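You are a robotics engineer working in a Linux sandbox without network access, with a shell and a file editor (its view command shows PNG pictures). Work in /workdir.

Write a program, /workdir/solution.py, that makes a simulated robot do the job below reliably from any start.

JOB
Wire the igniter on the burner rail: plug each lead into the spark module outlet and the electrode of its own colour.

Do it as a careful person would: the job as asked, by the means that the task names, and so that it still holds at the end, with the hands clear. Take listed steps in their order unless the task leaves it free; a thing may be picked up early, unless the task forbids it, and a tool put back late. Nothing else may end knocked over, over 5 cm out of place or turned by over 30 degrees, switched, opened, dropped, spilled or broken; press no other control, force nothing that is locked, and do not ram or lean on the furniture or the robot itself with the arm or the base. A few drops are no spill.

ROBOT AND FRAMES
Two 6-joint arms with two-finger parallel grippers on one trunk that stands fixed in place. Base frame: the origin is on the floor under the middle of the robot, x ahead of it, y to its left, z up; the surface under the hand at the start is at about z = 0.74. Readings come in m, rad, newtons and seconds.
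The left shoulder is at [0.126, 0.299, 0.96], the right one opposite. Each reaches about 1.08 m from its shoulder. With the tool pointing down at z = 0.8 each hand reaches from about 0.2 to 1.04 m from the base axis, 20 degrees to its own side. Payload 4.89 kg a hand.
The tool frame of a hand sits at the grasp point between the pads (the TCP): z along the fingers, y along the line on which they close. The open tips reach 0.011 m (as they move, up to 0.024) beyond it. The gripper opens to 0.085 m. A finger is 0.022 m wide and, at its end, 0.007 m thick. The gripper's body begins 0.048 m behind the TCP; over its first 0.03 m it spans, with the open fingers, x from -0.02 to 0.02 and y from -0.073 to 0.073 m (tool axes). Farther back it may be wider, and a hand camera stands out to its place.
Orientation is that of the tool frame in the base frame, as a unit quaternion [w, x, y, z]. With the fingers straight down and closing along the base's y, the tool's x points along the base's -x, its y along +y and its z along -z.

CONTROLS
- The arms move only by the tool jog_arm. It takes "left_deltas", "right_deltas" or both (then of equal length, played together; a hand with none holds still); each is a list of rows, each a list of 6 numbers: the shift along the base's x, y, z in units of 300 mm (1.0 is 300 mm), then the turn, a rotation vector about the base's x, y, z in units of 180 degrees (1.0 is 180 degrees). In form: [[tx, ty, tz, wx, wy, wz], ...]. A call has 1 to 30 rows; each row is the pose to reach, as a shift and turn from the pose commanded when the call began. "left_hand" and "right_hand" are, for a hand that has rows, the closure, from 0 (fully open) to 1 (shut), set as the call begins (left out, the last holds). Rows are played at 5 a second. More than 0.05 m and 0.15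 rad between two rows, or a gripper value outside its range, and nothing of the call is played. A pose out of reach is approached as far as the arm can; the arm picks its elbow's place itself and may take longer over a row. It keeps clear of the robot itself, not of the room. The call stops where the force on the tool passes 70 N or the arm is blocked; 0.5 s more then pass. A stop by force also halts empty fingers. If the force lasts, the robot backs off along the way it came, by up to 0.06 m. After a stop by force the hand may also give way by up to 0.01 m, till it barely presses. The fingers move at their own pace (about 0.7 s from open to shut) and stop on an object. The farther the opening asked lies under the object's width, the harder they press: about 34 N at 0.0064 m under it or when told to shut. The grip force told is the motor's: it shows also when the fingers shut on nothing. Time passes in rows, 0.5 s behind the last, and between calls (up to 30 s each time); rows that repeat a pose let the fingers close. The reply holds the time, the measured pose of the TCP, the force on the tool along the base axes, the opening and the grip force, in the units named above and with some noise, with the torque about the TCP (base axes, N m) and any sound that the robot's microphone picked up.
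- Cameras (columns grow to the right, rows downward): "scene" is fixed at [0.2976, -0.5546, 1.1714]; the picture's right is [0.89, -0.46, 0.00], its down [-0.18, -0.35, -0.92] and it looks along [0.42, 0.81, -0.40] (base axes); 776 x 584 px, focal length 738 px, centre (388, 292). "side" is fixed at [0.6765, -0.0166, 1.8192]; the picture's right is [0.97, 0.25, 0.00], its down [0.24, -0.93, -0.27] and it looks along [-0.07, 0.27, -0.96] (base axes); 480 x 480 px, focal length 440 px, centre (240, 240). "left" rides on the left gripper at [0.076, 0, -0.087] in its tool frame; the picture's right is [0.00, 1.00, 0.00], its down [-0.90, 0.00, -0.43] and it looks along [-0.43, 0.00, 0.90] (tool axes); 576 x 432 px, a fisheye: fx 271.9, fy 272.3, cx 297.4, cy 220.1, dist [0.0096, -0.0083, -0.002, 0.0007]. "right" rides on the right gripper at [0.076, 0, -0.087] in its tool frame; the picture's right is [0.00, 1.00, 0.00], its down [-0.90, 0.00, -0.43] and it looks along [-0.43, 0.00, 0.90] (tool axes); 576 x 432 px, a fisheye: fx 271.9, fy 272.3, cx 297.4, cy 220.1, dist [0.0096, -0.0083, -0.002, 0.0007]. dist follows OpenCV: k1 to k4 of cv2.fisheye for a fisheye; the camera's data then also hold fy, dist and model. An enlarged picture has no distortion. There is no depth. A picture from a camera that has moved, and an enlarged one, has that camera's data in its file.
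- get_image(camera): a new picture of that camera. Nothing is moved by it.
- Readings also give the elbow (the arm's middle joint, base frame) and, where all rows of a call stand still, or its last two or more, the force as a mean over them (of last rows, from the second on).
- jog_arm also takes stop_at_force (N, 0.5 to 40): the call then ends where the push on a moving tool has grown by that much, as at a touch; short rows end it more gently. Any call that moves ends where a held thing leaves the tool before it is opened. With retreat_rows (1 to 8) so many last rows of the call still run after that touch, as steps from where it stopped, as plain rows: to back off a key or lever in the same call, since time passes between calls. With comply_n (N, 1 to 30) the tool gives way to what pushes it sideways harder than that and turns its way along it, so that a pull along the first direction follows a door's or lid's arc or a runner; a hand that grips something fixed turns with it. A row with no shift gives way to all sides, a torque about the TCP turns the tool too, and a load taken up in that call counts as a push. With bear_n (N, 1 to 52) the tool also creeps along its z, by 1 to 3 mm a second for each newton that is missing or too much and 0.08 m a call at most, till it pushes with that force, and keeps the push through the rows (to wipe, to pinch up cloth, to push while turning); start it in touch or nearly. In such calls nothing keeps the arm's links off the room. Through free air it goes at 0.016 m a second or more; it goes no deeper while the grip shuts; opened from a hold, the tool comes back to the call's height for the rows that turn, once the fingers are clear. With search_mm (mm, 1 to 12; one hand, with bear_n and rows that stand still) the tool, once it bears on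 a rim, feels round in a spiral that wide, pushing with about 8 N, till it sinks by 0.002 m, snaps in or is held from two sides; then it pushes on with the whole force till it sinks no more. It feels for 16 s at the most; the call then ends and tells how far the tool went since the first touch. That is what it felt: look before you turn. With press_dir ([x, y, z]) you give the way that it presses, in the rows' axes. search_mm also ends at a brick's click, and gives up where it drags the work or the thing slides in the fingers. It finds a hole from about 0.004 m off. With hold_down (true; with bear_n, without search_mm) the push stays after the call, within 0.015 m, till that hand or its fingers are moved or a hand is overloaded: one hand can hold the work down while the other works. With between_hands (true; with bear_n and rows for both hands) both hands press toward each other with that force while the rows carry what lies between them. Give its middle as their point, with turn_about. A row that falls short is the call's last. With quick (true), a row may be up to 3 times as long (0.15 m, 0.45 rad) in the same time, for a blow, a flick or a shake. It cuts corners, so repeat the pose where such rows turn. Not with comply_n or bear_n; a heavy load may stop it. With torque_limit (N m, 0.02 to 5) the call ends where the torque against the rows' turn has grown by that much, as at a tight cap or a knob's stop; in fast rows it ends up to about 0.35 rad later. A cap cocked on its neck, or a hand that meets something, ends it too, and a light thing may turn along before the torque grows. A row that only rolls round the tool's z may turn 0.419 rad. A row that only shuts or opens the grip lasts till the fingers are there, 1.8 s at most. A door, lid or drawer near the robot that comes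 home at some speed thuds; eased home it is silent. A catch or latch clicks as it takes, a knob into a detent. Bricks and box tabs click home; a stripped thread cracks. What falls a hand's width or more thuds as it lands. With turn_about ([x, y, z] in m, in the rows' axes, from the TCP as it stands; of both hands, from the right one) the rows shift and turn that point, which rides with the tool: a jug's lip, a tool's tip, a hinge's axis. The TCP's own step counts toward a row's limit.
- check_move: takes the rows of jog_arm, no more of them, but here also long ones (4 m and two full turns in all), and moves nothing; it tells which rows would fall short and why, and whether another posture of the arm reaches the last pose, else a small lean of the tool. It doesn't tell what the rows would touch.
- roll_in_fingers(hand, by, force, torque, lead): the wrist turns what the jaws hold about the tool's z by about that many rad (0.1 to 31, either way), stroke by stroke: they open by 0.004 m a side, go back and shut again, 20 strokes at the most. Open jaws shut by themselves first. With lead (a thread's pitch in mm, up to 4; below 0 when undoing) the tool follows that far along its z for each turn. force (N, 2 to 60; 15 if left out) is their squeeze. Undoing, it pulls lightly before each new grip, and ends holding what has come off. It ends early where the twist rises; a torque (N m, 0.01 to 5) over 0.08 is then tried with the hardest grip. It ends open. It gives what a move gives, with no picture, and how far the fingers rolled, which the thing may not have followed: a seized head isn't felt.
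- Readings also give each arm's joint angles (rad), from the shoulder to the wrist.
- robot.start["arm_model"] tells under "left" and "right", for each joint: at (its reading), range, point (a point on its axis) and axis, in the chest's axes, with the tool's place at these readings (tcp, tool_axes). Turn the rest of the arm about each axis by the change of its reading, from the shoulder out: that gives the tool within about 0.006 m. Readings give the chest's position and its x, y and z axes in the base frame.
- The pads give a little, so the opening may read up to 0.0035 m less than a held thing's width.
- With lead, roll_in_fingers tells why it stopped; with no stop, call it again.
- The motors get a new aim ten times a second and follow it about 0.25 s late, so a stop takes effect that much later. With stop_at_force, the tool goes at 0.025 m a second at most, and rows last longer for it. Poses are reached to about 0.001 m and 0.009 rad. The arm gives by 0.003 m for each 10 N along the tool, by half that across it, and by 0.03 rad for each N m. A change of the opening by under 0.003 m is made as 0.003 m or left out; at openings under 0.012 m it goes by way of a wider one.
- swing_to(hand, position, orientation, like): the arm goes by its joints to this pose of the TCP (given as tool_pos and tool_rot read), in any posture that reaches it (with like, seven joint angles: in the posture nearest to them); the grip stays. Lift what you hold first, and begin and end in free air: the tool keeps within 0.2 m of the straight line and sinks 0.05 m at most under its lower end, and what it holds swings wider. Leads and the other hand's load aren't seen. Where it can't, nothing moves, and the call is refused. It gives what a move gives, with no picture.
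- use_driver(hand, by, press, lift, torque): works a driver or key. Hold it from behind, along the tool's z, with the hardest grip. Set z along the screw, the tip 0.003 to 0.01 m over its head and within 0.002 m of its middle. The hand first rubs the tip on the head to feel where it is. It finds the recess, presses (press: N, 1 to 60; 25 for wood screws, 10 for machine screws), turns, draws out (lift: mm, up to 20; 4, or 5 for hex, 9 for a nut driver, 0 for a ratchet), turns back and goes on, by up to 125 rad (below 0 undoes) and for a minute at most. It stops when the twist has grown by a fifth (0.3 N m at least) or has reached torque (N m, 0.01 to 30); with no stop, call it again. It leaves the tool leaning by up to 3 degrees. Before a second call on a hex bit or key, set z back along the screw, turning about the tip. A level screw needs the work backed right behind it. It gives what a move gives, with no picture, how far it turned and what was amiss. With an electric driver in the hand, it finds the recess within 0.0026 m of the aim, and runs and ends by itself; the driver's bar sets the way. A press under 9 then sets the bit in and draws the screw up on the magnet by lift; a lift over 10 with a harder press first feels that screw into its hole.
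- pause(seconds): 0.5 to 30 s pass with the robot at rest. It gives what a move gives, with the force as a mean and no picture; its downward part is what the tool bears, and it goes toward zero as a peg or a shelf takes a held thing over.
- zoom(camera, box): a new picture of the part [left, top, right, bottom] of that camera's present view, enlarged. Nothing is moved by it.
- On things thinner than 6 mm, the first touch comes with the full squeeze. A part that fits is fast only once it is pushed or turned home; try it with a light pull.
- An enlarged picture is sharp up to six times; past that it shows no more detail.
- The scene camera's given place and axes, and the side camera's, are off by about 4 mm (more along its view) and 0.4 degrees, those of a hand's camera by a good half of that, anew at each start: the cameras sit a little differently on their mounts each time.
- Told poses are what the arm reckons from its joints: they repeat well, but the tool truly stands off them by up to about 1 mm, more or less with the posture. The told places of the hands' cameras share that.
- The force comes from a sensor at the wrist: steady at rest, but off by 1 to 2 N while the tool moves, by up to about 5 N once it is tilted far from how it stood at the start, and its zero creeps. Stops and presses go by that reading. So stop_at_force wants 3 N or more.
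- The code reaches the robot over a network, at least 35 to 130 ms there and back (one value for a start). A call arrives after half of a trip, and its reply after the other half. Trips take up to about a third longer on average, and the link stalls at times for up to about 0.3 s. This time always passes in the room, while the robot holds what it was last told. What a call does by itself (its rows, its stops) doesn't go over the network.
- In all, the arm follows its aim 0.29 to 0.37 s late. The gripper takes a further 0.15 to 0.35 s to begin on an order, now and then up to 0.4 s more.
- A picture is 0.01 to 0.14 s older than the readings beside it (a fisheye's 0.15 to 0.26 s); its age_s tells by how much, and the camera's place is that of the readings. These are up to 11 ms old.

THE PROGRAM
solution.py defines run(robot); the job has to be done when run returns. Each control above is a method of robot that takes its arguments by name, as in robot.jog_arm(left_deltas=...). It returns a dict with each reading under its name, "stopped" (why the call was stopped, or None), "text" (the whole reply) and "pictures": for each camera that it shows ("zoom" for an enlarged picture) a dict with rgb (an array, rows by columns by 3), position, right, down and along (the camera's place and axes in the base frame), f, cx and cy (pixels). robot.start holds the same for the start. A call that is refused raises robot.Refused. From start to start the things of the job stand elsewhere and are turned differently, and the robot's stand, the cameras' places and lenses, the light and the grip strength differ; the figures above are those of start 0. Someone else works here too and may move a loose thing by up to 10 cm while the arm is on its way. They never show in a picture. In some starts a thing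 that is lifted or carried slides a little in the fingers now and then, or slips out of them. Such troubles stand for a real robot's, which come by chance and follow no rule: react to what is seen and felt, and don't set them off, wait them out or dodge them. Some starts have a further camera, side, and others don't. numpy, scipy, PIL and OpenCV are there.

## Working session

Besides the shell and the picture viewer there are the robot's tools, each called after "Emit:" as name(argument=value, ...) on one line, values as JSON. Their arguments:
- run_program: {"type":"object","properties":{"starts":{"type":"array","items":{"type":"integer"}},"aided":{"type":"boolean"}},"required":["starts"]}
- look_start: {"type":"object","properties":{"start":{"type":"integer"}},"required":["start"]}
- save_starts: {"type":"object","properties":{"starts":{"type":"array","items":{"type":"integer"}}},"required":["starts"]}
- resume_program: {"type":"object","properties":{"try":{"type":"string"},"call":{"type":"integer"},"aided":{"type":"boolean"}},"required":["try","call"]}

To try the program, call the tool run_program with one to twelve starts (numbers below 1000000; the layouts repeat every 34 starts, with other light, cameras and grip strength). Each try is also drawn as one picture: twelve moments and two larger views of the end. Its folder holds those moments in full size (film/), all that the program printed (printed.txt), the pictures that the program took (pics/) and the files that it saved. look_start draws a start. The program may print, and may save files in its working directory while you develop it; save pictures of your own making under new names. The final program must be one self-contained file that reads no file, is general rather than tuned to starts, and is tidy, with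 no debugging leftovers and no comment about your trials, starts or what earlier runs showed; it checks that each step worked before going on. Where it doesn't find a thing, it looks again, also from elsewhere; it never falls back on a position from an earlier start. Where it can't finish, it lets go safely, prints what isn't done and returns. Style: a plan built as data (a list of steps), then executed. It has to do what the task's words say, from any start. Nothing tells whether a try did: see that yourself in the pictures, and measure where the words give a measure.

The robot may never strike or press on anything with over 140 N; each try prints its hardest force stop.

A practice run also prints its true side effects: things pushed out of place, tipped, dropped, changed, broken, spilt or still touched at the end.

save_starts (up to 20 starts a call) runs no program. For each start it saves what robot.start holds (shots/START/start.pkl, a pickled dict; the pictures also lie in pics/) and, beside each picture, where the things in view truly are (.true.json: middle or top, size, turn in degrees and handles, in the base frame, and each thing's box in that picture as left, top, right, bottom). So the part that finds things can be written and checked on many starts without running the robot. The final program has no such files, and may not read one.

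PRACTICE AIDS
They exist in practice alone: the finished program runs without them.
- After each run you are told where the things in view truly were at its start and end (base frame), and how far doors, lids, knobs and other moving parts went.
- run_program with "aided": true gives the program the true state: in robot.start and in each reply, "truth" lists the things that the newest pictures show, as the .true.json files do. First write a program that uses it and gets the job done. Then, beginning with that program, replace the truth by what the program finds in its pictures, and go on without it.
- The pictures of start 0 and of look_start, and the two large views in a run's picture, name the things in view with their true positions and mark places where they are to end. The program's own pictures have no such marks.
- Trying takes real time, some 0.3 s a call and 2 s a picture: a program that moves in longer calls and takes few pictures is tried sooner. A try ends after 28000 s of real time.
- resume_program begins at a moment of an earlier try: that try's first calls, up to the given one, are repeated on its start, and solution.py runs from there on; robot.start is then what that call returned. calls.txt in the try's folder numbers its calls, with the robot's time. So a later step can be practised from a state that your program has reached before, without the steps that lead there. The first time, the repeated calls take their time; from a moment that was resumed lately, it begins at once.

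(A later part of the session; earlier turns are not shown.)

```bash
cd /workdir && cat src/g_job.py
```

```text
# ---------------------------------------------------------------- the job

class Job:
    def __init__(self, robot):
        self.robot = robot
        self.arm = Arm(robot, "left")
        self.eye = Eye(self.arm)
        self.bench = Bench()
        self.order = list(COLOURS)
        self.held, self.source = None, None
        self.tried, self.blocked, self.doubted = [], [], set()

    # -------- moving and looking

    def reaches(self, pose):
        joints = self.arm.joints_at(pose)
        return joints is not None and self.bench.within_walls(joints)

    def ease(self, goal, guard=8, rest=0):
        """Go slowly to a pose, and no farther once something holds the hand back."""
        if not self.arm.move(goal, guard=guard, rest=rest):
            raise Trouble(self.arm.reply["stopped"])

    def rise(self):
        """Go up into the free air over the cords. Returns its height."""
        level = self.bench.height + CRUISE
        if self.arm.pose.position[2] < level - 0.01:
            self.ease(self.arm.pose.at_height(level))
        return level

    def travel(self, goal, opening=None):
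        level = self.rise()
        for pose in [goal.at_height(level)] * bool(goal.position[2] < level - 0.01) + [goal]:
            if not self.arm.move(pose, opening, rest=2 * (pose is goal)):
                raise Trouble(self.arm.reply["stopped"])

    def look(self, target, distance, ways):
        """Aim the camera at a point in the first of the ways (yaw, pitch, aside) that is in reach."""
        for way in ways:
            pose = self.eye.viewpoint(np.asarray(target), distance, *way)
            if self.reaches(pose):
                return self.travel(pose)
        raise Trouble("no view of the place is in reach")

    def overview(self, spot, distance, pitch=-0.1):
        self.look(spot, distance, product((0.0, 0.5, -0.5), pitch + np.array([0.0, 0.25, 0.5])))
        picture = self.eye.whole()
        self.bench.note_furniture(picture)
        return picture

    def rail_views(self, ways):
        """Enlarged pictures of the sockets, each with the tool's axes."""
        rail, views = self.bench.rail, []
        middle = rail.sockets.mean(0)
        for yaw, pitch in ways:
            self.look(middle, 0.25, [(rail.yaw + yaw, pitch * share) for share in (1, 0.6, 0.2, -0.3)])
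            views.append((self.eye.close(middle, 0.14), self.arm.measured[1]))
        return views

    # -------- taking stock

    def park(self):
        idle = Arm(self.robot, "right")
        if not idle.move(Pose(PARKING, 0.0, 0.0)):
            raise Trouble("the right hand did not get out of the way")

    def survey_rail(self):
        """Find the sockets and their colours, and with them how the camera truly sits on the hand."""
        bench, z = self.bench, self.bench.height + SOCKET_HEIGHT
        votes, hint = max((find_rail(Picture(data), z) for data in self.robot.start["pictures"].values()),
                          key=lambda found: found[0])
        spots = [hint.origin] * bool(votes > 4) + [(x, y, z) for x in (0.7, 0.55) for y in (0.3, 0.55, 0.05)]
        for spot, pitch in product(spots, (-0.1, 0.35, -0.55)):
            with suppress(Trouble):
                votes, rail = find_rail(self.overview(spot, 0.4, pitch), z)
                if votes < 5.5:
                    continue
                bench.rail = rail
                views = self.rail_views([(0.0, -0.5), (1.4, 0.35), (0.0, 0.7), (-1.4, 0.35)])
                colours = socket_colours([picture for picture, _ in views], rail)
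                views = [(picture, axes, find_holes(picture, rail, colours, 0.009)) for picture, axes in views]
                if len(colours) == len(SOCKETS) and min(len(holes) for _, _, holes in views) >= 3:
                    rail, error, misses = fit_rail_and_mount(views, rail)
                    if np.percentile(misses, 80) < 0.001:
                        bench.rail, bench.colours, self.eye.error = rail, colours, error
                        return
        raise Trouble("the burner rail was not found")

    def survey_leads(self):
        """Look to both sides of the rail, and put the leads in order: side by side, the inner one first."""
        bench = self.bench
        for side in (-0.3, 0.3):
            with suppress(Trouble):
                self.look_for_plugs(bench.rail.to_base((-0.03, side, -0.04)))

        def rank(colour):
            places = [plug.middle for plug in bench.loose[colour]] or [bench.rail.origin]
            aside = (np.mean(places, axis=0) - bench.rail.origin) @ heading(bench.rail.yaw + np.pi / 2)
            return aside <= 0, abs(aside)

        self.order.sort(key=rank)

    def look_for_plugs(self, spot):
        """Take an overview, and note the plugs that show clearly in it."""
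        picture = self.overview(spot, 0.34)
        seen = {colour: [plug for score, plug in self.bench.loose_plugs(picture, colour) if score > 0.89]
                for colour in COLOURS}
        self.bench.loose.update({colour: plugs for colour, plugs in seen.items() if plugs})
        return picture, [plug for plugs in seen.values() for plug in plugs]

    def review(self):
        """See whether the rail still stands where it did, and what is in its sockets."""
        bench = self.bench
        picture = self.overview(bench.rail.origin, 0.4)
        votes, rail = find_rail(picture, bench.rail.origin[2])
        if votes > 3.5 and socket_colours([picture], rail) == bench.colours \
                and np.linalg.norm(rail.sockets - bench.rail.sockets, axis=1).max() > 0.014:
            bench.rail = rail
        pictures = [picture for picture, _ in self.rail_views([(0.7, 0.6), (-0.7, 0.6), (0.0, 0.6)])]
        for picture in pictures:
            holes = find_holes(picture, bench.rail, bench.open_sockets, 0.012)
            if len(holes) > 1:
                bench.rail = shifted_rail(picture, bench.rail, holes)
        lifts = {name: height_in_socket(pictures, name[0], bench.socket(name)) for name in bench.colours}
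        bench.seated = {name for name in bench.seated if lifts[name] == 0}
        bench.standing = {name: Plug(bench.socket(name) + lifts[name] * UP, UP)
                          for name in bench.open_sockets if lifts[name] is not None}

    # -------- taking a plug

    def tried_at(self, point):
        """The grasps that were already tried near a point for the present socket."""
        return [grasp for place, grasp in self.tried if np.linalg.norm(place - point) < 0.02]

    def out_of_reach(self, plug):
        return any(np.linalg.norm(place - plug.middle) < 0.03 for place in self.blocked)

    def locate(self, name):
        """Find the loose plug nearest to a socket. Returns it, a picture from its side and the other plugs."""
        bench, colour, socket = self.bench, name[0], self.bench.socket(name)

        def rank(found):
            score, plug = found
            setbacks = len(self.tried_at(plug.middle)) + 5 * self.out_of_reach(plug)
            return 4 * max(0.9 - score, 0) + np.linalg.norm(plug.middle - socket) + 0.1 * setbacks

        spots = sorted((plug.middle - socket for plug in bench.loose[colour]), key=np.linalg.norm)[:1]
        spots = [socket + spot * min(1, 0.33 / np.linalg.norm(spot)) for spot in spots]
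        spots += [bench.rail.to_base((x, y, -0.04)) for x in (-0.07, 0.1) for y in (0.0, 0.28, -0.28)]
        for lenient, spot in product((False, True), spots):
            with suppress(Trouble):
                picture, plugs = self.look_for_plugs(spot)
                for _, rough in sorted(bench.loose_plugs(picture, colour, on_sockets=lenient), key=rank)[:3]:
                    first = self.eye.close(rough.middle, 0.05)
                    score, plug = plug_on_ray(first, colour, unit(rough.middle - first.position), bench.height)
                    plug, (share,) = fit_plug([first], colour, plug)
                    if score + share > (1.15 if lenient else 1.55):
                        others = [other for other in plugs if np.linalg.norm(other.middle - rough.middle) > 0.005]
                        return *self.measure(colour, plug, first), others
        raise Stuck("no loose plug of this colour was found")

    def measure(self, colour, rough, first):
        """A plug's true pose, from a first picture and a second one from the plug's side."""
        ray = unit(rough.middle - first.position)
        aside = -0.55 if ray @ heading(rough.yaw + np.pi / 2) > 0 else 0.55
        self.look(rough.middle, 0.29, [(yaw, pitch, side) for yaw in (rough.yaw, 0.0) for pitch in (-0.1, 0.2)
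                                       for side in (aside, -aside)])
        second = self.eye.close(rough.middle, 0.055)
        middles = along_ray(first, ray, self.bench.height + np.arange(0.005, 0.085, 0.003))
        score, plug = best_plug([first, second], colour, middles, range(-20, 91, 10))
        plug, shares = fit_plug([first, second], colour, plug)
        if score < 0.6 or shares.min() < 0.35:
            raise Trouble("the plug did not show clearly")
        return plug, second

    def way_in(self, held, name):
        """A yaw at which a plug held like this can be pushed into its socket, or None."""
        obstacles = self.bench.obstacles()
        for yaw in self.bench.rail.yaw + np.array(SIDE_TURNS):
            home = placing(held, self.bench.socket(name), yaw, np.pi / 2)
            if 0.4 < home.pitch < 1.3 and obstacles.clearance([home], OPENINGS[1]) > 0 \
                    and self.reaches(home) and self.reaches(home.shifted((HOVER + PIN_LENGTH) * UP)):
                return yaw
        return None

    def choose_grasp(self, plug, name, others):
        """The best grasp that has room, or None; one that also lets the plug go in comes first."""
        fits = cache(lambda lean: self.way_in(nominal_hold(lean), name) is not None)
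        yaws = [plug.yaw + d for d in (0.0, 0.17, -0.17)] + [self.bench.rail.yaw + d for d in SIDE_TURNS]
        obstacles, failed, options = self.bench.obstacles(others), self.tried_at(plug.middle), []
        for yaw, lean, depth, opening in product(yaws, LEANS, GRASP_DEPTHS, OPENINGS):
            grasp, skew = Grasp(yaw, lean, depth, opening), abs(plug.axis @ heading(yaw + np.pi / 2))
            pose = grasp.pose(plug)
            if skew < 0.18 and -0.95 < pose.pitch < 1.3 and (room := obstacles.clearance([pose], opening)) > 0:
                cost = 3 * abs(lean - 0.82) + 5 * skew + 500 * (GRASP_DEPTHS[0] - depth) + 100 * (OPENINGS[0] - opening)
                cost += 10 * (depth < FIRM_BITE or not fits(lean)) + 0.8 * (room < TOUCH)
                cost += 3 * sum(abs(lean - old.lean) < 0.2 and opening == old.opening for old in failed)
                options.append((cost, grasp))
        for _, grasp in sorted(options, key=lambda option: option[0]):
            if all(self.reaches(grasp.pose(plug).shifted(lift * UP)) for lift in (0.0, CRUISE)):
                return grasp
        return None

    def take(self, name):
        """Take a plug for a socket. False if it could only be taken by its cord."""
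        colour = name[0]
        if name in self.bench.standing:
            plug, side, others = self.bench.standing.pop(name), None, []
        else:
            plug, side, others = self.locate(name)
        grasp = self.choose_grasp(plug, name, others)
        if grasp is None or len(self.tried_at(plug.middle)) > 2:
            self.take_cord(colour, plug, others)
            return False
        self.travel(grasp.pose(plug).shifted(0.06 * UP), grasp.opening)
        if side is not None:
            last = self.eye.close(plug.middle, 0.04)
            if likeness(last, colour, plug.front, plug.axis) < 0.4:
                self.tried.append((plug.middle, grasp))
                raise Trouble("the plug has moved")
            plug, _ = fit_plug([side, last], colour, plug, doubt=(0.002, 0.05))
            grasp = self.choose_grasp(plug, name, others) or grasp
        self.pinch(plug, grasp, 2 * BODY_RADIUS)
        self.bench.loose[colour] = [other for other in self.bench.loose[colour] if other in others]
        return True

    def take_cord(self, colour, plug, others):
        """Take the cord of a plug that the fingers cannot get at, as near to the plug as there is room."""
        bench, pictures, options = self.bench, [], []
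        for pitches, aside in (((-0.1, 0.2), -0.45), ((-0.1, 0.2), 0.45), ((0.45, -0.55), 0.0)):
            self.look(plug.middle + 0.08 * heading(plug.yaw), 0.28, product((plug.yaw, 0.0), pitches, [aside]))
            pictures.append(self.eye.close(plug.at(0.05), 0.11))
        obstacles, sleeve = bench.obstacles(others + [plug], floors=False), plug.at(SLEEVE[-1][0])
        pieces = cord_pieces(pictures, colour, plug.middle, bench.height)
        for (point, way), (depth, room) in product(pieces, CORD_GRASPS):
            yaw, length = np.arctan2(way[1], way[0]), np.linalg.norm(point - sleeve)
            piece = Plug(point - (PAD + 0.004) * heading(yaw), heading(yaw))
            grasp = Grasp(yaw, 0.0, min(depth, point[2] - bench.height + TOUCH), OPENINGS[1])
            pose = grasp.pose(piece)
            if length > PAD and abs(way[2]) < 0.85 and not self.tried_at(piece.middle) \
                    and all(np.linalg.norm(end + 0.036 * UP - point) > length for end in bench.fast_ends(colour)) \
                    and not crowded(pictures, colour, pose.position + JAWS @ pose.axes.T) \
                    and obstacles.clearance([pose], grasp.opening) > room:
                options.append((length - 8 * depth, length, piece, grasp))
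        for _, length, piece, grasp in sorted(options, key=lambda option: option[0]):
            if self.reaches(grasp.pose(piece)):
                self.travel(grasp.pose(piece).shifted(0.06 * UP), grasp.opening)
                self.pinch(piece, grasp, 2 * CORD_RADIUS)
                self.held.front = self.held.at(-0.025 - min(length, 0.05))
                bench.loose[colour] = []
                return
        again = self.out_of_reach(plug)
        self.blocked.append(plug.middle)
        raise (Stuck if again else Trouble)("the fingers can get neither at the plug nor at its cord")

    def pinch(self, plug, grasp, width):
        """Come down on a thing of that width, shut the fingers on it and lift it a little."""
        arm, pose = self.arm, grasp.pose(plug)
        self.tried.append((plug.middle, grasp))
        arm.move(pose.shifted(0.05 * UP), grasp.opening)
        arm.move(pose, guard=4, step=0.01)
        if bite(arm.pose.to_tool(plug)) < width / 2 - 0.004:
            raise Trouble("the fingers met something above the plug")
        arm.grip(0.0)
        if not width - 0.0025 < (gap := arm.gap) < width + 0.0015:
            arm.grip(grasp.opening)
            raise Trouble(f"the fingers shut to {gap:.4f} m, not to {width} m")
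        self.held, self.source = between_pads(arm.pose.to_tool(plug)), arm.pose
        arm.move(arm.pose.shifted((PIN_LENGTH + 0.002) * UP))

    def check_hold(self, colour):
        """See how the plug sits in the fingers now."""
        if self.arm.gap < BODY_RADIUS:
            raise Trouble("the plug has slipped out")
        pose = self.arm.pose
        plug = pose.to_base(self.held)
        picture = self.eye.close(plug.at(0.014), 0.032)
        fronts = plug.at(np.arange(-0.014, 0.0141, 0.001))[:, None] + np.outer((0, -0.0015, 0.0015), pose.axes[:, 1])
        scores = likeness(picture, colour, fronts, plug.axis)
        plug = Plug(fronts[scores > scores.max() - 0.03].mean(0), plug.axis)
        seen, (share,) = fit_plug([picture], colour, plug, held=True, doubt=(0.003, 0.1))
        if share < 0.4:
            raise Trouble("the plug does not sit well in the fingers")
        # One picture tells the plug's distance less well than the grasp does.
        ray = unit(seen.middle - picture.position)
        self.held = pose.to_tool(Plug(seen.front - 0.6 * ray * (ray @ (seen.middle - plug.middle)), seen.axis))

    def carry(self, goal):
        """Lift the held plug, turn it on the first part of the way and bring it level to a pose."""
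        start, goal = self.arm.pose, self.arm.unwound(goal)
        obstacles, towards = self.bench.obstacles(), (goal.position - start.position) * [1, 1, 0]
        for lift in (0.035, 0.065, 0.095):
            lifted = start.shifted(lift * UP + 0.06 * towards)
            turned = goal.shifted(-0.7 * towards).at_height(max(goal.position[2] + 0.01, lifted.position[2]))
            if obstacles.clearance(lifted.way_to(turned, 0.01), 2 * BODY_RADIUS) > 0.02:
                break
        self.ease(lifted)
        self.ease(turned)
        self.ease(goal, rest=2)

    # -------- plugging in

    def aim(self, name):
        """The socket's place, checked against the holes that show from here."""
        bench = self.bench
        picture = self.eye.close(bench.socket(name), 0.08)
        holes = find_holes(picture, bench.rail, bench.open_sockets, 0.006)
        if holes:
            return shifted_rail(picture, bench.rail, holes).sockets[bench.colours[name]]
        if name not in self.doubted and len(socket_colours([picture], bench.rail).items() & bench.colours.items()) < 2:
            self.doubted.add(name)
            raise Misfit("the socket does not show where it was")
        return bench.socket(name)

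    def plug_in(self, name):
        """Bring the held plug over its socket and push it in. False if it is held wrongly for that."""
        colour, arm = name[0], self.arm
        yaw = self.way_in(self.held, name)
        if yaw is None or bite(self.held) < FIRM_BITE:
            return False
        self.carry(placing(self.held, self.bench.socket(name) + (HOVER + PIN_LENGTH) * UP, yaw, np.pi / 2))
        socket = self.aim(name)
        for search in (4, 8):
            self.check_hold(colour)
            yaw = self.way_in(self.held, name)
            if yaw is None or bite(self.held) < 0.7 * FIRM_BITE:
                return False
            ready = placing(self.held, socket + (PIN_LENGTH + 0.004) * UP, yaw, np.pi / 2)
            self.ease(ready.at_height(max(arm.pose.position[2], ready.position[2])))
            arm.move(ready, guard=5, step=0.02)
            snapped = arm.press(25, search_mm=search)
            if not snapped and arm.gap > BODY_RADIUS and arm.pose.position[2] < ready.position[2] - 0.009:
                snapped = arm.press(34)
            if snapped:
                self.push_home()
                self.bench.seated.add(name)
                self.let_go(OPENINGS[1], 0.03 * UP - 0.09 * arm.pose.axes[:, 2])
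                return True
            arm.move(ready.shifted(0.016 * UP), rest=2, step=0.005)
            if arm.gap < BODY_RADIUS:
                break
        raise Misfit("the plug would not snap in")

    def push_home(self):
        """A cocked plug snaps in short of its seat: take a new grip, and press until it sinks no more."""
        arm = self.arm
        for _ in range(3):
            arm.grip(OPENINGS[1])
            arm.grip(0.0)
            before = arm.measured[0][2]
            arm.press(25)
            if before - arm.measured[0][2] < 0.0015:
                return

    # -------- putting right

    def let_go(self, opening, retreat):
        self.arm.grip(opening)
        self.held = None
        self.ease(self.arm.pose.shifted(retreat), guard=6, rest=2)
        self.arm.trust_readings()

    def resting_places(self, colour):
        """Places (spot, yaw) for the held plug, its cord towards the lead's other end; near and roomy ones first."""
        bench, ends, options = self.bench, self.bench.fast_ends(colour), []
        leads = [Plug(plug.at(s), plug.axis) for plugs in bench.loose.values() for plug in plugs
                 for s in np.arange(0, 0.16, 0.03)]
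        obstacles = bench.obstacles(leads, floors=False)
        level = TRAY_FLOOR + BODY_RADIUS - SOCKET_HEIGHT
        spots = grid(np.arange(-0.1, 0.21, 0.02), np.arange(-0.4, 0.41, 0.02), [level])
        for spot in bench.rail.to_base(spots.reshape(-1, 3)):
            x, y, _ = ends[0] - spot if ends else heading(np.clip(wrapped(self.source.yaw), -1, 1))
            yaw = np.arctan2(y, x)
            room = obstacles.distance(spot + np.outer((-0.02, 0.0, 0.02, 0.04), heading(yaw))).min() - 0.015
            far = np.linalg.norm(spot - self.source.position)
            if (0.12 < np.hypot(x, y) < CORD_REACH if ends else far < FREE_SHIFT) and room > 0:
                room = min(room, obstacles.clearance(regrasps(spot, yaw), OPENINGS[0]), 0.012)
                behind = (spot - bench.rail.origin) @ heading(bench.rail.yaw) > 0.1
                options.append((14 * far - 600 * room + 3 * (behind + len(self.tried_at(spot))), spot, yaw))
        return [option[1:] for option in sorted(options, key=lambda option: option[0])]

    def resting_pose(self, colour):
        """The pose that lays the held plug where it can be taken well: level, or else tilted."""
        obstacles = self.bench.obstacles()
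        for (spot, yaw), rise in product(self.resting_places(colour), (0.0, 0.6 * lean_of(self.held))):
            pose = placing(self.held, spot + abs(rise) * PIN_LENGTH * 2 * UP, yaw, rise)
            if obstacles.clearance([pose.shifted(0.004 * UP)], WIDE) > 0 and self.reaches(pose) \
                    and self.reaches(regrasps(spot, yaw)[0]):
                return pose
        raise Trouble("there is no room to lay the plug down")

    def lay_down(self, colour):
        """Lay the held plug at a good place, else back where it was, else right under the hand."""
        arm, opening = self.arm, OPENINGS[0]
        try:
            self.ease(self.resting_pose(colour).at_height(self.rise()))
            opening = WIDE
        except Trouble:
            with suppress(Trouble):
                self.ease(self.source.at_height(self.rise()))
        arm.move(arm.pose.at_height(self.bench.height + 0.01), guard=4, step=0.02)
        self.bench.loose[colour] = [arm.pose.to_base(self.held)]
        self.let_go(opening, 0.05 * UP)

    def recover(self, colour):
        """Get the hand empty and free after something has gone wrong."""
        if self.held is not None and self.arm.gap > CORD_RADIUS / 2:
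            self.lay_down(colour)
        elif self.held is not None:
            self.bench.loose[colour] = [self.arm.pose.to_base(self.held)]
            self.let_go(OPENINGS[0], 0.01 * UP)

    # -------- the plan's steps

    def connect(self, colour, row):
        """Take a plug and push it home; where that fails, put things right and try again."""
        name, self.tried, self.blocked = (colour, row), [], []
        for _ in range(ATTEMPTS):
            if name in self.bench.seated or self.arm.reply["clock"] > TIME_LIMIT:
                return
            try:
                if not (self.take(name) and self.plug_in(name)):
                    self.lay_down(colour)
            except (Trouble, self.robot.Refused) as trouble:
                print(f"{colour} {row}: {trouble}")
                if isinstance(trouble, Stuck):
                    return
                with suppress(Trouble):
                    self.recover(colour)
                    if isinstance(trouble, Misfit):
                        self.review()

    def wire(self, number, row):
        """Plug the lead that has this place in the order into its socket in a row."""
        self.connect(self.order[number], row)

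    def mend(self):
        """See that every plug stands right down in its socket, and plug in again what does not."""
        for _ in range(3):
            self.review()
            if not self.bench.open_sockets:
                return
            for name in sorted(self.bench.open_sockets, reverse=True):
                self.connect(*name)

    def withdraw(self):
        self.travel(Pose(np.array([0.45, 0.35, self.bench.height + 0.3]), 0.0, 0.0))


PLAN = ([(Job.park,), (Job.survey_rail,), (Job.survey_leads,)]
        + [(Job.wire, number, row) for number in range(len(COLOURS)) for row in ROWS]
        + [(Job.mend,)])


def run(robot):
    job = Job(robot)
    try:
        for step, *arguments in PLAN:
            step(job, *arguments)
    except (Trouble, robot.Refused) as trouble:
        print(f"Stopped early: {trouble}")
    with suppress(Trouble, robot.Refused):
        job.withdraw()
    missing = [f"{colour} {row}" for colour, row in product(COLOURS, ROWS) if (colour, row) not in job.bench.seated]
    print("Not plugged in: " + ", ".join(missing) if missing else "All four leads are plugged in at both ends.")
```

```bash
cd /workdir && cat src/f_bench.py
```

```text
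# ---------------------------------------------------------------- what stands where, and how the hand fits in

JAWS = grid(*[np.linspace(-PAD, PAD, 12)] * 2, np.linspace(0.0, FINGERTIP, 12))  # points between the pads


@cache
def hand_spheres(opening):
    """Spheres (x, y, z, radius in the tool's axes) that cover the gripper, its camera and its shutting tips."""
    h = opening / 2
    half = [(x, y, FINGERTIP - 0.0015, 0.0015) for x in (-0.0095, -0.003, 0.003, 0.0095)
            for y in np.arange(h + 0.006, BODY_RADIUS, -0.0045)]
    half += [(x, h + 0.0065, z, 0.007) for x in (-0.0045, 0.0045) for z in (0.012, 0.002, -0.008)]
    half += [(x, h + 0.011, -0.021, 0.012) for x in (-0.008, 0.008)]
    half += [(0, h + 0.024, -0.027, 0.012), (0, h + 0.032, -0.047, 0.014), (0, 0.052, -0.07, 0.02),
             (0, 0.015, -0.045, 0.022), (0, 0.02, -0.075, 0.028)]
    middle = [(0, 0, -0.105, 0.043), (0, 0, -0.145, 0.043), (0, 0, -0.19, 0.052), (0, 0, -0.242, 0.068),
              (0.082, 0, -0.099, 0.027), (0.055, 0, -0.11, 0.018)]
    return np.r_[half, np.multiply(half, (1, -1, 1, 1)), middle]


class Obstacles:
    """Boxes, each given as (middle, yaw, size)."""

    def __init__(self, boxes):
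        self.middles, yaws, self.sizes = (np.array(column) for column in zip(*boxes))
        self.axes = turn(yaws[:, None] * UP)

    def distance(self, points):
        local = np.einsum("pbi,bij->pbj", points[:, None] - self.middles, self.axes)
        beyond = np.abs(local) - self.sizes / 2
        return (np.linalg.norm(np.maximum(beyond, 0), axis=-1) + np.minimum(beyond.max(-1), 0)).min(1)

    def clearance(self, poses, opening):
        spheres = hand_spheres(opening)
        return min((self.distance(pose.position + spheres[:, :3] @ pose.axes.T) - spheres[:, 3]).min()
                   for pose in poses)


class Bench:
    """All that is known of the things on the table."""

    def __init__(self):
        self.rail, self.table, self.colours, self.trays = None, None, {}, []
        self.seated, self.standing = set(), {}
        self.loose = {colour: [] for colour in COLOURS}

    @property
    def height(self):
        return TABLE_HEIGHT if self.rail is None else self.rail.origin[2] - SOCKET_HEIGHT

    def socket(self, name):
        return self.rail.sockets[self.colours[name]]

    def fast_ends(self, colour):
        return [self.socket(name) for name in self.seated if name[0] == colour]

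    @property
    def open_sockets(self):
        return {name: index for name, index in self.colours.items() if name not in self.seated}

    def note_furniture(self, picture):
        seen = find_table(picture, self.height)
        if seen is not None:
            both = seen if self.table is None else np.r_[seen, self.table]
            self.table = np.array([both.min(0), both.max(0)])
            for tray in find_trays(picture, self.height, self.table):
                self.trays = [old for old in self.trays if np.linalg.norm(old.middle - tray.middle) > 0.2] + [tray]

    def loose_plugs(self, picture, colour, on_sockets=False):
        """What looks like a loose plug of a colour, as (likeness, rough pose).

        A socket's coloured cap looks much the same, so open sockets are left out unless asked for.
        """
        taken = [end + s * UP for end in self.fast_ends(colour) for s in (0, 0.015, 0.03)]
        taken += [self.socket(name) for name in self.open_sockets if name[0] == colour and not on_sockets]
        found = [plug_on_ray(picture, colour, ray, self.height) for ray in plug_patches(picture, colour, self.height)
                 if all(np.linalg.norm(np.cross(point - picture.position, ray)) > 0.013 for point in taken)]
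        return [(score, plug) for score, plug in found if score > 0.55]

    def obstacles(self, others=(), floors=True):
        """The rail with its plugs, the trays' rims and other plugs; with floors, also what these lie on."""
        parts = RAIL_PARTS + [(SOCKETS[self.colours[name]] + 0.021 * UP, (0.013, 0.013, 0.042)) for name in self.seated]
        boxes = [(self.rail.to_base(middle), self.rail.yaw, size) for middle, size in parts]
        for tray, side in product(self.trays, np.r_[np.eye(2), -np.eye(2)]):
            middle = tray.middle + yawed(tray.yaw)[:, :2] @ (side * (tray.size - TRAY_WALL) / 2)
            boxes.append((middle, tray.yaw, (*np.where(side, TRAY_WALL, tray.size) + 0.005, 2 * TRAY_RIM)))
        boxes += [(plug.middle, plug.yaw, (BODY_LENGTH, 2 * BODY_RADIUS, 2 * BODY_RADIUS)) for plug in others]
        if floors:
            boxes.append(((0.0, 0.0, self.height - 0.5 - TOUCH), 0.0, (4.0, 4.0, 1.0)))
            boxes += [(tray.middle - TOUCH * UP, tray.yaw, (*tray.size, 2 * TRAY_FLOOR)) for tray in self.trays]
        return Obstacles(boxes)

    def within_walls(self, joints):
        """Walls may stand at the table's far edge and at its sides, so the wrist keeps within them."""
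        if self.table is None:
            return True
        (_, right), (far, left) = self.table
        x, y, _ = joints[3:].T
        return x.max() < far - WALL_MARGIN and right + WALL_MARGIN < y.min() and y.max() < left - WALL_MARGIN


@dataclass(frozen=True)
class Grasp:
    """A way to take a plug: the fingers lean back over its cord and reach by depth past its axis."""
    yaw: float
    lean: float
    depth: float
    opening: float

    def pose(self, plug):
        rise = np.arctan2(plug.axis[2], plug.axis @ heading(self.yaw))
        across = np.cos(rise) * UP - np.sin(rise) * heading(self.yaw)
        tips = plug.at(0.004 + PAD * np.cos(self.lean)) + across * (PAD * abs(np.sin(self.lean)) - self.depth)
        pose = Pose(tips, self.yaw, rise - self.lean)
        return pose.shifted(-FINGERTIP * pose.axes[:, 2])


def between_pads(plug):
    """A plug in the tool's axes, once the shutting pads have centred it and set it straight."""
    return Plug(plug.front * [1, 0, 1], unit(plug.axis * [1, 0, 1]))


def lean_of(held):
    return np.arctan2(-held.axis[2], -held.axis[0])


def placing(held, point, yaw, rise):
    """The pose that puts a held plug's front at a point, with its axis at that rise."""
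    pose = Pose(point, yaw, rise - lean_of(held))
    return pose.shifted(-pose.axes @ held.front)


def bite(held):
    """How far the pads reach past the axis of a held plug."""
    across = unit(np.cross(held.axis, (0.0, -1.0, 0.0)))
    return abs(across[0]) * PAD + across[2] * FINGERTIP - across @ held.front


def nominal_hold(lean):
    plug = Plug(np.zeros(3), heading(0.0))
    return Grasp(0.0, lean, GRASP_DEPTHS[1], 0.0).pose(plug).to_tool(plug)


def regrasps(spot, yaw):
    """The poses that take a plug well after it was laid down, also if its cord has swung it round a little."""
    return [placing(nominal_hold(LEANS[0]), spot, yaw + swing, 0.0) for swing in (0.0, -0.35, 0.35)]
```

```bash
cd /workdir && ls runs/034_start323/pics runs/035_start323/pics runs/036_start323/pics; cat dev/hook.py; cat dev/probe.py; cat dev/sum.sh; cat dev/brief.py
```

```text
runs/034_start323/pics:
303_left.json
303_left.png
304_scene.json
304_scene.png
305_zoom.json
305_zoom.png
306_side.json
306_side.png
307_zoom.json
307_zoom.png

runs/035_start323/pics:
308_left.json
308_left.png
309_scene.json
309_scene.png
310_zoom.json
310_zoom.png
311_side.json
311_side.png
312_zoom.json
312_zoom.png

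runs/036_start323/pics:
316_left.json
316_left.png
317_scene.json
317_scene.png
318_zoom.json
318_zoom.png
319_side.json
319_side.png
320_zoom.json
320_zoom.png


# ======== development logging (not part of the final program)
import pickle as _pk, time as _tm
_CAP=1800; _DEV={}
_F=open('dbg.txt','w',buffering=1); _PICS=[]; _S={'t':0.0,'truth':None,'tag':''}
def _r(v,n=4): return np.round(np.asarray(v,float),n).tolist()
def _w(*a): print('%6.1f'%_S['t'],*a,file=_F)
def _fmt(v):
    if isinstance(v,Plug): return 'Plug(c=%s yaw=%.0f rise=%.1f)'%(_r(v.at(0.011)),np.degrees(v.yaw),np.degrees(np.arcsin(np.clip(v.axis[2],-1,1))))
    if isinstance(v,Pose): return 'Pose(%s %.0f %.0f)'%(_r(v.position),np.degrees(v.yaw),np.degrees(v.pitch))
    if isinstance(v,Grasp): return 'Grasp(yaw=%.0f lean=%.0f d=%.4f o=%.3f)'%(np.degrees(v.yaw),np.degrees(v.lean),v.depth,v.opening)
    if isinstance(v,Picture): return 'pic%d'%getattr(v,'n',-1)
    if isinstance(v,Rail): return 'Rail(%s %.1f)'%(_r(v.origin),np.degrees(v.yaw))
    if isinstance(v,(list,tuple)): return '['+', '.join(map(_fmt,v))+']' if len(v)<9 else '[..%d]'%len(v)
    if isinstance(v,dict): return '{'+', '.join('%s:%s'%(k,_fmt(x)) for k,x in v.items())+'}'
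    if isinstance(v,np.ndarray): return str(_r(v)) if v.size<7 else 'arr(med %.4f max %.4f)'%(np.median(v),v.max())
    if isinstance(v,(float,np.floating)): return '%.3f'%v
    return str(v)
def _things():
    t=_S['truth']; return [] if t is None else t['things'] if isinstance(t,dict) else t
def _near(col,pl):
    T=[t for t in _things() if t['name']==col+' plug']
    if not T: return ''
    t=min(T,key=lambda t:np.linalg.norm(t['centre']-pl.middle)); return 'ERR %s rise_true %s'%(_r((pl.at(0.011)-t['centre'])*1000,1),90-t['tilt'])
class _Robot:
    def __init__(s,robot): s._r=robot; s.start=robot.start; s.Refused=robot.Refused
    def __getattr__(s,name):
        def call(**k):
            r=getattr(s._r,name)(**k); _S['n']=_S.get('n',0)+1
            if r.get('clock') is not None: _S['t']=r['clock']
            if _S['t']>_CAP: raise SystemError('development time limit')
            if r.get('pictures') and r.get('truth') is not None: _S['truth']=r['truth']
            if name=='jog_arm':
                x=[l for l in r['text'].split('\n') if not l.startswith(('left_','right_','chest','clock','left joints'))]
                if x or 'stop_at_force' in k or 'left_hand' in k or 'bear_n' in k or _S['tag'].startswith('push_home'): _w('    jog#%d'%_S['n'],r['left_tool_pos'],'F',r['left_ft_force'],'gap',r['left_finger_gap'],r['left_grasp_force'],{a:b for a,b in k.items() if a in('stop_at_force','bear_n')},' | '.join(x).replace('stopped in row','STOP row').replace('the force on the tool changed by as much as was asked','force').replace('the left tool went since the first touch','sank').split('; the commanded')[0][:250])
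            return r
        return call
def _wrap(owner,name,quiet=False,pre=False):
    f=getattr(owner,name) if not isinstance(owner,dict) else owner[name]
    def g(*a,**k):
        args=[x for x in a if not isinstance(x,(Job,Bench,Eye,Arm))]
        if pre: _S['tag']=name+' '+' '.join(_fmt(x) for x in args if isinstance(x,(str,tuple)))[:22]; _w('>',name,_fmt(args),'call',_S.get('n',0))
        try: out=f(*a,**k)
        except Trouble as e: _w('  !',name,'TROUBLE',e); raise
        if not quiet: _w('  ',name,_fmt(args[:2])[:70] if not pre else '','->',_fmt(out),_near(a[1],out[0]) if name=='fit_plug' else '')
        return out
    if isinstance(owner,dict): owner[name]=g
    else: setattr(owner,name,g)
for _n in ('fit_plug','shifted_rail'): _wrap(globals(),_n)
for _n in ('connect','take','measure','check_hold','aim','plug_in','lay_down','recover','review','take_cord','pinch','let_go','push_home','overview','rail_views'):
    if hasattr(Job,_n): _wrap(Job,_n,quiet=_n not in('aim','plug_in'),pre=True)
_wrap(Job,'choose_grasp'); _wrap(Job,'resting_pose'); _wrap(globals(),'height_in_socket'); _wrap(globals(),'cord_pieces')
_ch=Job.check_hold
def _check(self,c):
    h=self.held; _ch(self,c); g=self.held
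    _w('   hold bite %.1f -> %.1f lean %.0f -> %.0f along %.1f'%(1000*bite(h),1000*bite(g),np.degrees(np.arctan2(-h.axis[2],-h.axis[0])),np.degrees(np.arctan2(-g.axis[2],-g.axis[0])),1000*(g.front-h.front)@h.axis))
Job.check_hold=_check
_cg=Job.choose_grasp
def _choose(self,plug,name,others):
    if name in _DEV.get('cord',()) and not self.tried: return None
    return _cg(self,plug,name,others)
Job.choose_grasp=_choose
_ca=Job.carry; _RNG=[None]
def _carry(self,goal):
    if _RNG[0] is None: _RNG[0]=np.random.default_rng(int(self.robot.start['pictures']['left']['rgb'].sum())%100000)
    if _RNG[0].random()<_DEV.get('drop',0):
        ease=self.ease; n=[0]; k=_RNG[0].choice([2,3,3]); share=_RNG[0].random()
        def e2(g,**kw):
            n[0]+=1
            if n[0]==k:
                ease(self.arm.pose.blend(g,share)); _w('  ! DEV DROP'); self.arm.grip(0.04); self.arm.move(self.arm.pose.shifted(0.04*UP-0.03*self.arm.pose.axes[:,2])); self.arm.grip(0.0); raise Trouble('dev drop')
            ease(g,**kw)
        self.ease=e2
        try: _ca(self,goal)
        finally: del self.ease
    else: _ca(self,goal)
Job.carry=_carry
_fm=fit_rail_and_mount
def fit_rail_and_mount(v,r):
    o=_fm(v,r); _w('   mount',[len(x[2]) for x in v],_fmt(o),[(t['centre'],t['yaw']) for t in _things() if t['name']=='burner rail']); return o
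_fr=find_rail
def find_rail(*a):
    o=_fr(*a); _w('   find_rail',_fmt(o)); return o
_fh=find_holes
def find_holes(*a):
    o=_fh(*a); _w('   holes',list(o)); return o
_bp=best_plug
def best_plug(*a):
    o=_bp(*a)
    if a[0][0].dist is None: _w('   best_plug',_fmt(o))
    return o
_lk=likeness
def likeness(p,c,f,*a,**k):
    o=_lk(p,c,f,*a,**k)
    if np.ndim(o)==0: _w('   likeness',_fmt(p),c,'%.2f'%o)
    return o
_dv=Eye.develop
def _develop(self,data):
    p=_dv(self,data); p.n=len(_PICS)
    d=dict(data); d['rgb']=cv2.imencode('.png',data['rgb'])[1]
    _PICS.append(dict(tag=_S['tag'],pic=d,truth=_things(),tool=self.arm.measured,gap=self.arm.gap,white=self.white,error=self.error,t=_S['t'],held=None if _S['job'].held is None else (_S['job'].held.front,_S['job'].held.axis),rail=None if _S['job'].bench.rail is None else (_S['job'].bench.rail.origin,_S['job'].bench.rail.yaw),seated=set(_S['job'].bench.seated),colours=dict(_S['job'].bench.colours)))
    return p
Eye.develop=_develop
_ji=Job.__init__
def _init(self,robot): _S['job']=self; _ji(self,robot)
Job.__init__=_init
_run=run
def run(robot):
    try: _run(_Robot(robot))
    finally:
        b=_S['job'].bench; _w('END table',_fmt(b.table),'trays',[(_r(t.middle),round(np.degrees(t.yaw))) for t in b.trays],'order',_S['job'].order,'sockets',{k:_r(b.socket(k)) for k in b.colours})
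        _pk.dump(_PICS,open('log.pkl','wb'))
import numpy as np, cv2
def look(robot,p):
    for cam in ('scene','side'):
        try: d=robot.get_image(camera=cam)['pictures'][cam]
        except robot.Refused: continue
        l=np.array([d['right'],d['down'],d['along']])@(p-d['position']); u,v=d['cx']+d['f']*l[0]/l[2],d['cy']+d['f']*l[1]/l[2]
        h=d['f']*0.17/l[2]; H,W=d['rgb'].shape[:2]
        try: robot.zoom(camera=cam,box=[int(max(u-h,0)),int(max(v-h,0)),int(min(u+h,W)),int(min(v+h,H))])
        except robot.Refused as e: print(e)
def run(robot):
    print([l for l in robot.start.get('text','').split('\n') if l.startswith(('left_tool','left_ft','left_finger','heard','stopped'))])
    robot.get_image(camera='left')
    look(robot,np.array(robot.start['left_tool_pos']))
#!/bin/sh
# usage: sum.sh run t0 t1
awk -v a=${2:-0} -v b=${3:-9999} '$1>=a && $1<=b' runs/$1/dbg.txt | grep -E "> (connect|lay_down|recover|review|take_cord)|TROUBLE|DEV|choose_grasp|resting_pose|STOP|heard|hold bite|fit_plug \[\[pic[0-9]+, pic[0-9]+\]|${4:-XXXX}" | sed -E 's/fit_plug \[\[(pic[0-9]+).* -> /fit \1 /; s/choose_grasp .* -> //; s/: it sank and bears again.*//; s/\(left hand\)//' | cut -c1-190
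import sys,re,glob,pickle,numpy as np
for d in sorted(glob.glob('/workdir/runs/%s_start*'%sys.argv[1])):
    T=open(d+'/dbg.txt').read().split('\n'); out=[]
    for l in T:
        t=l[:7].strip().split('.')[0]
        m=re.search(r'> connect \[(\w)\w+, (\w)',l)
        if m: out.append('\n   %s-%s@%s'%(m[1],m[2],t) if 0 else '| %s%s@%s'%(m[1],m[2],t))
        m=re.search(r'! (take|plug_in|lay_down|recover|review) TROUBLE (.{0,38})',l)
        if m: out.append('[%s %s]'%(t,m[2]))
        for k,v in (('> lay_down','LAY'),('> take_cord','CORD'),('> review','REV'),('DEV DROP','DROP'),('heard: thud','thud'),('heard: pop','pop'),("'bear_n': 34",'p34')):
            if k in l: out.append(v+(t if v in('LAY','CORD','DROP','thud','pop') else ''))
        if 'bear_n' in l: out.append('ok' if 'snap' in l else 'nosnap')
    print(d.split('/')[-1],' '.join(out),'END',T[-2][:7])
    try:
        L=pickle.load(open(d+'/log.pkl','rb')); last={}
        for i,e in enumerate(L):
            for t in e['truth']:
                if 'tray' in t['name'] or 'rail' in t['name']:
                    v=np.r_[t['centre'],t['yaw']/500]
                    if t['name'] in last and np.abs(v-last[t['name']]).max()>0.008: print('      moved',i,round(e['t']),t['name'],((v-last[t['name']])*[1000,1000,1000,500]).round())
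                    if t['name'] not in last or np.abs(v-last[t['name']]).max()>0.008: last[t['name']]=v
    except Exception as e: print(e)
```

View /workdir/runs/034_start323/pics/305_zoom.png

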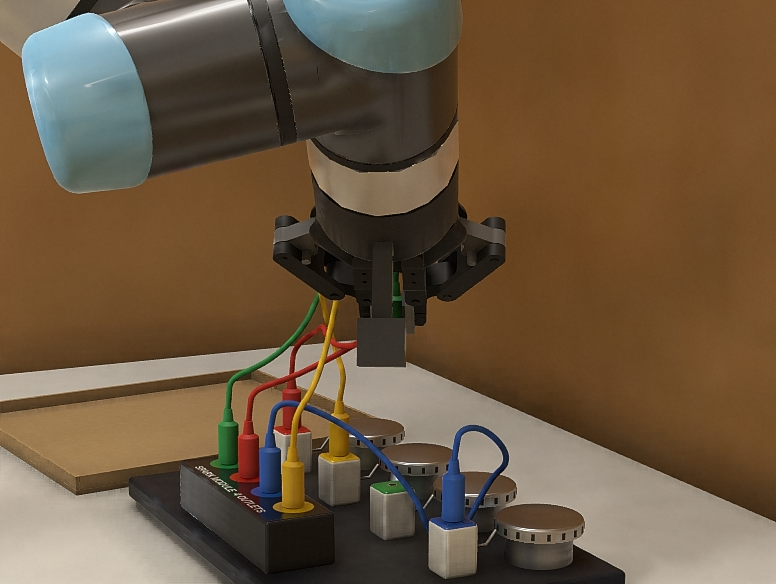

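View /workdir/runs/035_start323/pics/310_zoom.png

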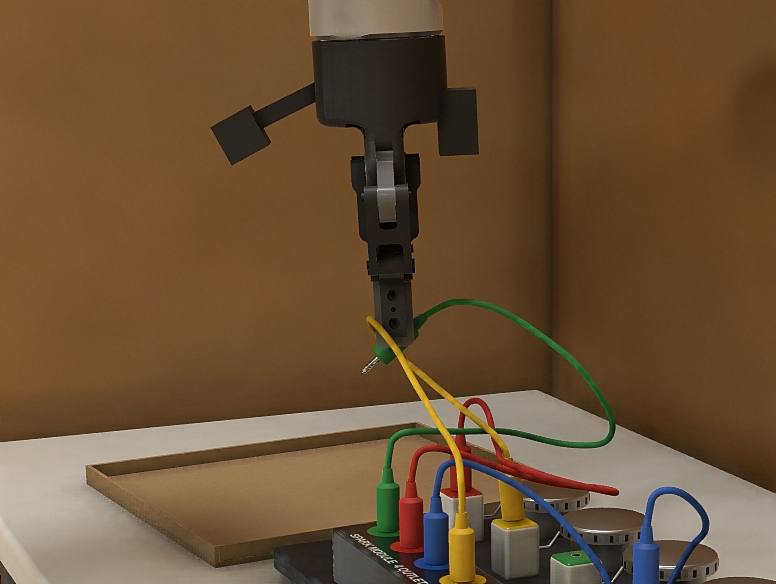

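View /workdir/runs/036_start323/pics/318_zoom.png

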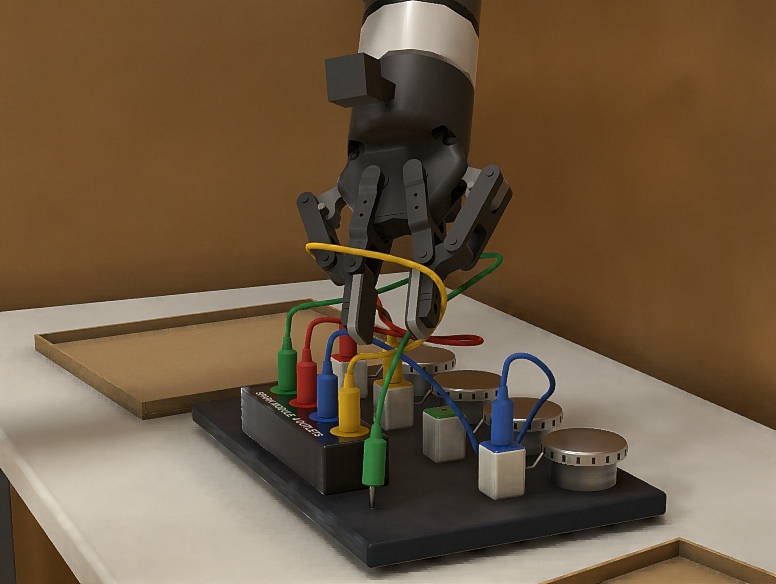

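```bash
cd /workdir && grep -nE "jog#(24[0-9]|25[0-9]|26[0-9]|27[0-9]) |> (lay_down|recover|let_go|check_hold|plug_in)|TROUBLE|resting_pose|hold bite" runs/033_start323/dbg.txt | awk -F: '{ $1=""; print }' | awk '$1>=380 && $1<=640' | cut -c1-230 | head -70
```

```text
  382.4 > let_go [0.040, [0.0, 0.0, 0.05]] call 178
  409.3 > plug_in [[red, electrode]] call 193
  422.9 > check_hold [red] call 200
  422.9    hold bite 7.0 -> 6.5 lean 45 -> 45 along 1.0
  438.0 > let_go [0.022, [-0.0684, -0.0006, 0.0885]] call 208
  461.5 > plug_in [[green, outlet]] call 222
  486.4 > check_hold [green] call 229
  486.4    hold bite 7.0 -> 5.5 lean 30 -> 28 along -0.5
  503.1 > let_go [0.022, [-0.085, -0.0019, 0.0596]] call 237
  511.9     jog#240 [0.569, 0.3484, 0.9103] F [-0.2, 1.0, 0.9] gap 0.0217 0.0 {'stop_at_force'  8} 
  522.1     jog#246 [0.694, 0.1043, 0.911] F [-1.1, -0.3, -0.5] gap 0.0295 0.1 {} 
  523.7     jog#247 [0.6938, 0.1047, 0.8345] F [-1.5, -0.4, -0.5] gap 0.0295 0.0 {} 
  525.1     jog#249 [0.6947, 0.1042, 0.8253] F [-1.0, -0.9, -0.3] gap 0.0295 0.0 {} 
  527.8     jog#250 [0.695, 0.1042, 0.7754] F [-1.1, -0.7, -0.7] gap 0.0295 0.1 {'stop_at_force'  4} 
  529.3     jog#251 [0.695, 0.1042, 0.7754] F [-1.1, -0.5, -0.3] gap 0.0133 26.9 {} 
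  530.3 > plug_in [[green, electrode]] call 252
  532.5     jog#253 [0.6975, 0.1127, 0.8263] F [-1.1, -0.9, -1.4] gap 0.0133 26.4 {'stop_at_force'  8} 
  534.3     jog#254 [0.7006, 0.1236, 0.8504] F [-0.5, -0.8, -0.5] gap 0.0133 26.6 {'stop_at_force'  8} 
  536.1     jog#255 [0.7043, 0.1335, 0.8748] F [-0.5, -0.2, -0.2] gap 0.0133 26.9 {'stop_at_force'  8} 
  537.9     jog#256 [0.708, 0.1443, 0.8979] F [0.6, 1.4, 0.9] gap 0.0133 27.0 {'stop_at_force'  8} 
  538.9     jog#257 [0.7086, 0.1468, 0.9053] F [0.3, 0.8, 1.2] gap 0.0133 26.7 {'stop_at_force'  8} 
  544.4     jog#258 [0.7408, 0.2473, 0.8948] F [0.5, 0.5, 1.7] gap 0.0133 27.1 {'stop_at_force'  8} 
  544.4 > check_hold [green] call 259
  544.4    hold bite 7.0 -> 6.0 lean 40 -> 39 along -0.2
  544.4 > lay_down [green] call 260
  544.4    resting_pose [green] -> Pose([0.6783, 0.573, 0.77] -90 -39) 
  546.2     jog#261 [0.741, 0.2473, 0.9101] F [0.4, 1.3, 1.5] gap 0.0133 26.3 {'stop_at_force'  8} 
  549.2     jog#262 [0.7301, 0.3013, 0.9102] F [0.0, 0.1, 0.4] gap 0.0133 27.0 {'stop_at_force'  8} 
  552.1     jog#263 [0.7194, 0.356, 0.9102] F [-0.5, 0.2, 0.4] gap 0.0133 27.3 {'stop_at_force'  8} 
  555.1     jog#264 [0.7096, 0.4094, 0.9096] F [0.5, -2.7, -1.4] gap 0.0133 26.9 {'stop_at_force'  8} 
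  556.7     jog#265 [0.7082, 0.422, 0.9087] F [1.8, -4.0, -2.5] gap 0.0133 26.4 {'stop_at_force'  8} STOP row 2 (left hand)  force
  560.9     jog#266 [0.7037, 0.3382, 0.9103] F [-0.5, 0.4, -0.2] gap 0.0133 26.7 {'stop_at_force'  8} 
  565.0     jog#267 [0.7003, 0.2537, 0.9109] F [-0.9, 0.0, -1.1] gap 0.0133 27.5 {'stop_at_force'  8} 
  568.3     jog#268 [0.6971, 0.1989, 0.9082] F [-2.2, 2.7, -3.4] gap 0.0133 27.0 {'stop_at_force'  8} STOP row 4 (left hand)  force
  572.8     jog#269 [0.697, 0.199, 0.8224] F [-2.0, 1.2, 0.7] gap 0.0133 26.8 {'stop_at_force'  4} STOP row 5 (left hand)  force
  572.8 > let_go [0.030, [0.0, 0.0, 0.05]] call 269
  574.1     jog#270 [0.6972, 0.1988, 0.8222] F [-1.5, 1.4, 0.3] gap 0.0301 0.0 {} 
  577.3     jog#271 [0.6968, 0.1986, 0.8722] F [-0.8, 0.2, -1.2] gap 0.0295 0.0 {'stop_at_force'  6} 
  579.6     jog#272 [0.6967, 0.1996, 0.9087] F [-2.4, 3.7, -4.7] gap 0.0304 0.0 {'stop_at_force'  8} 
  582.3     jog#273 [0.7311, 0.1901, 1.0451] F [-0.2, -0.2, -0.6] gap 0.0301 0.1 {} heard  pop, thud
  588.0     jog#279 [0.6568, 0.1909, 0.9102] F [-0.5, 0.4, 0.4] gap 0.0301 0.1 {} 
  596.2 > plug_in [[green, electrode]] call 285
  606.8   ! aim TROUBLE the socket does not show where it was
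  606.8   ! plug_in TROUBLE the socket does not show where it was
  606.8 > recover [green] call 290
  606.8 > lay_down [green] call 290
  606.8    resting_pose [green] -> Pose([0.6606, 0.5717, 0.7682] -86 -45) 
  631.5 > let_go [0.040, [0.0, 0.0, 0.05]] call 297
```

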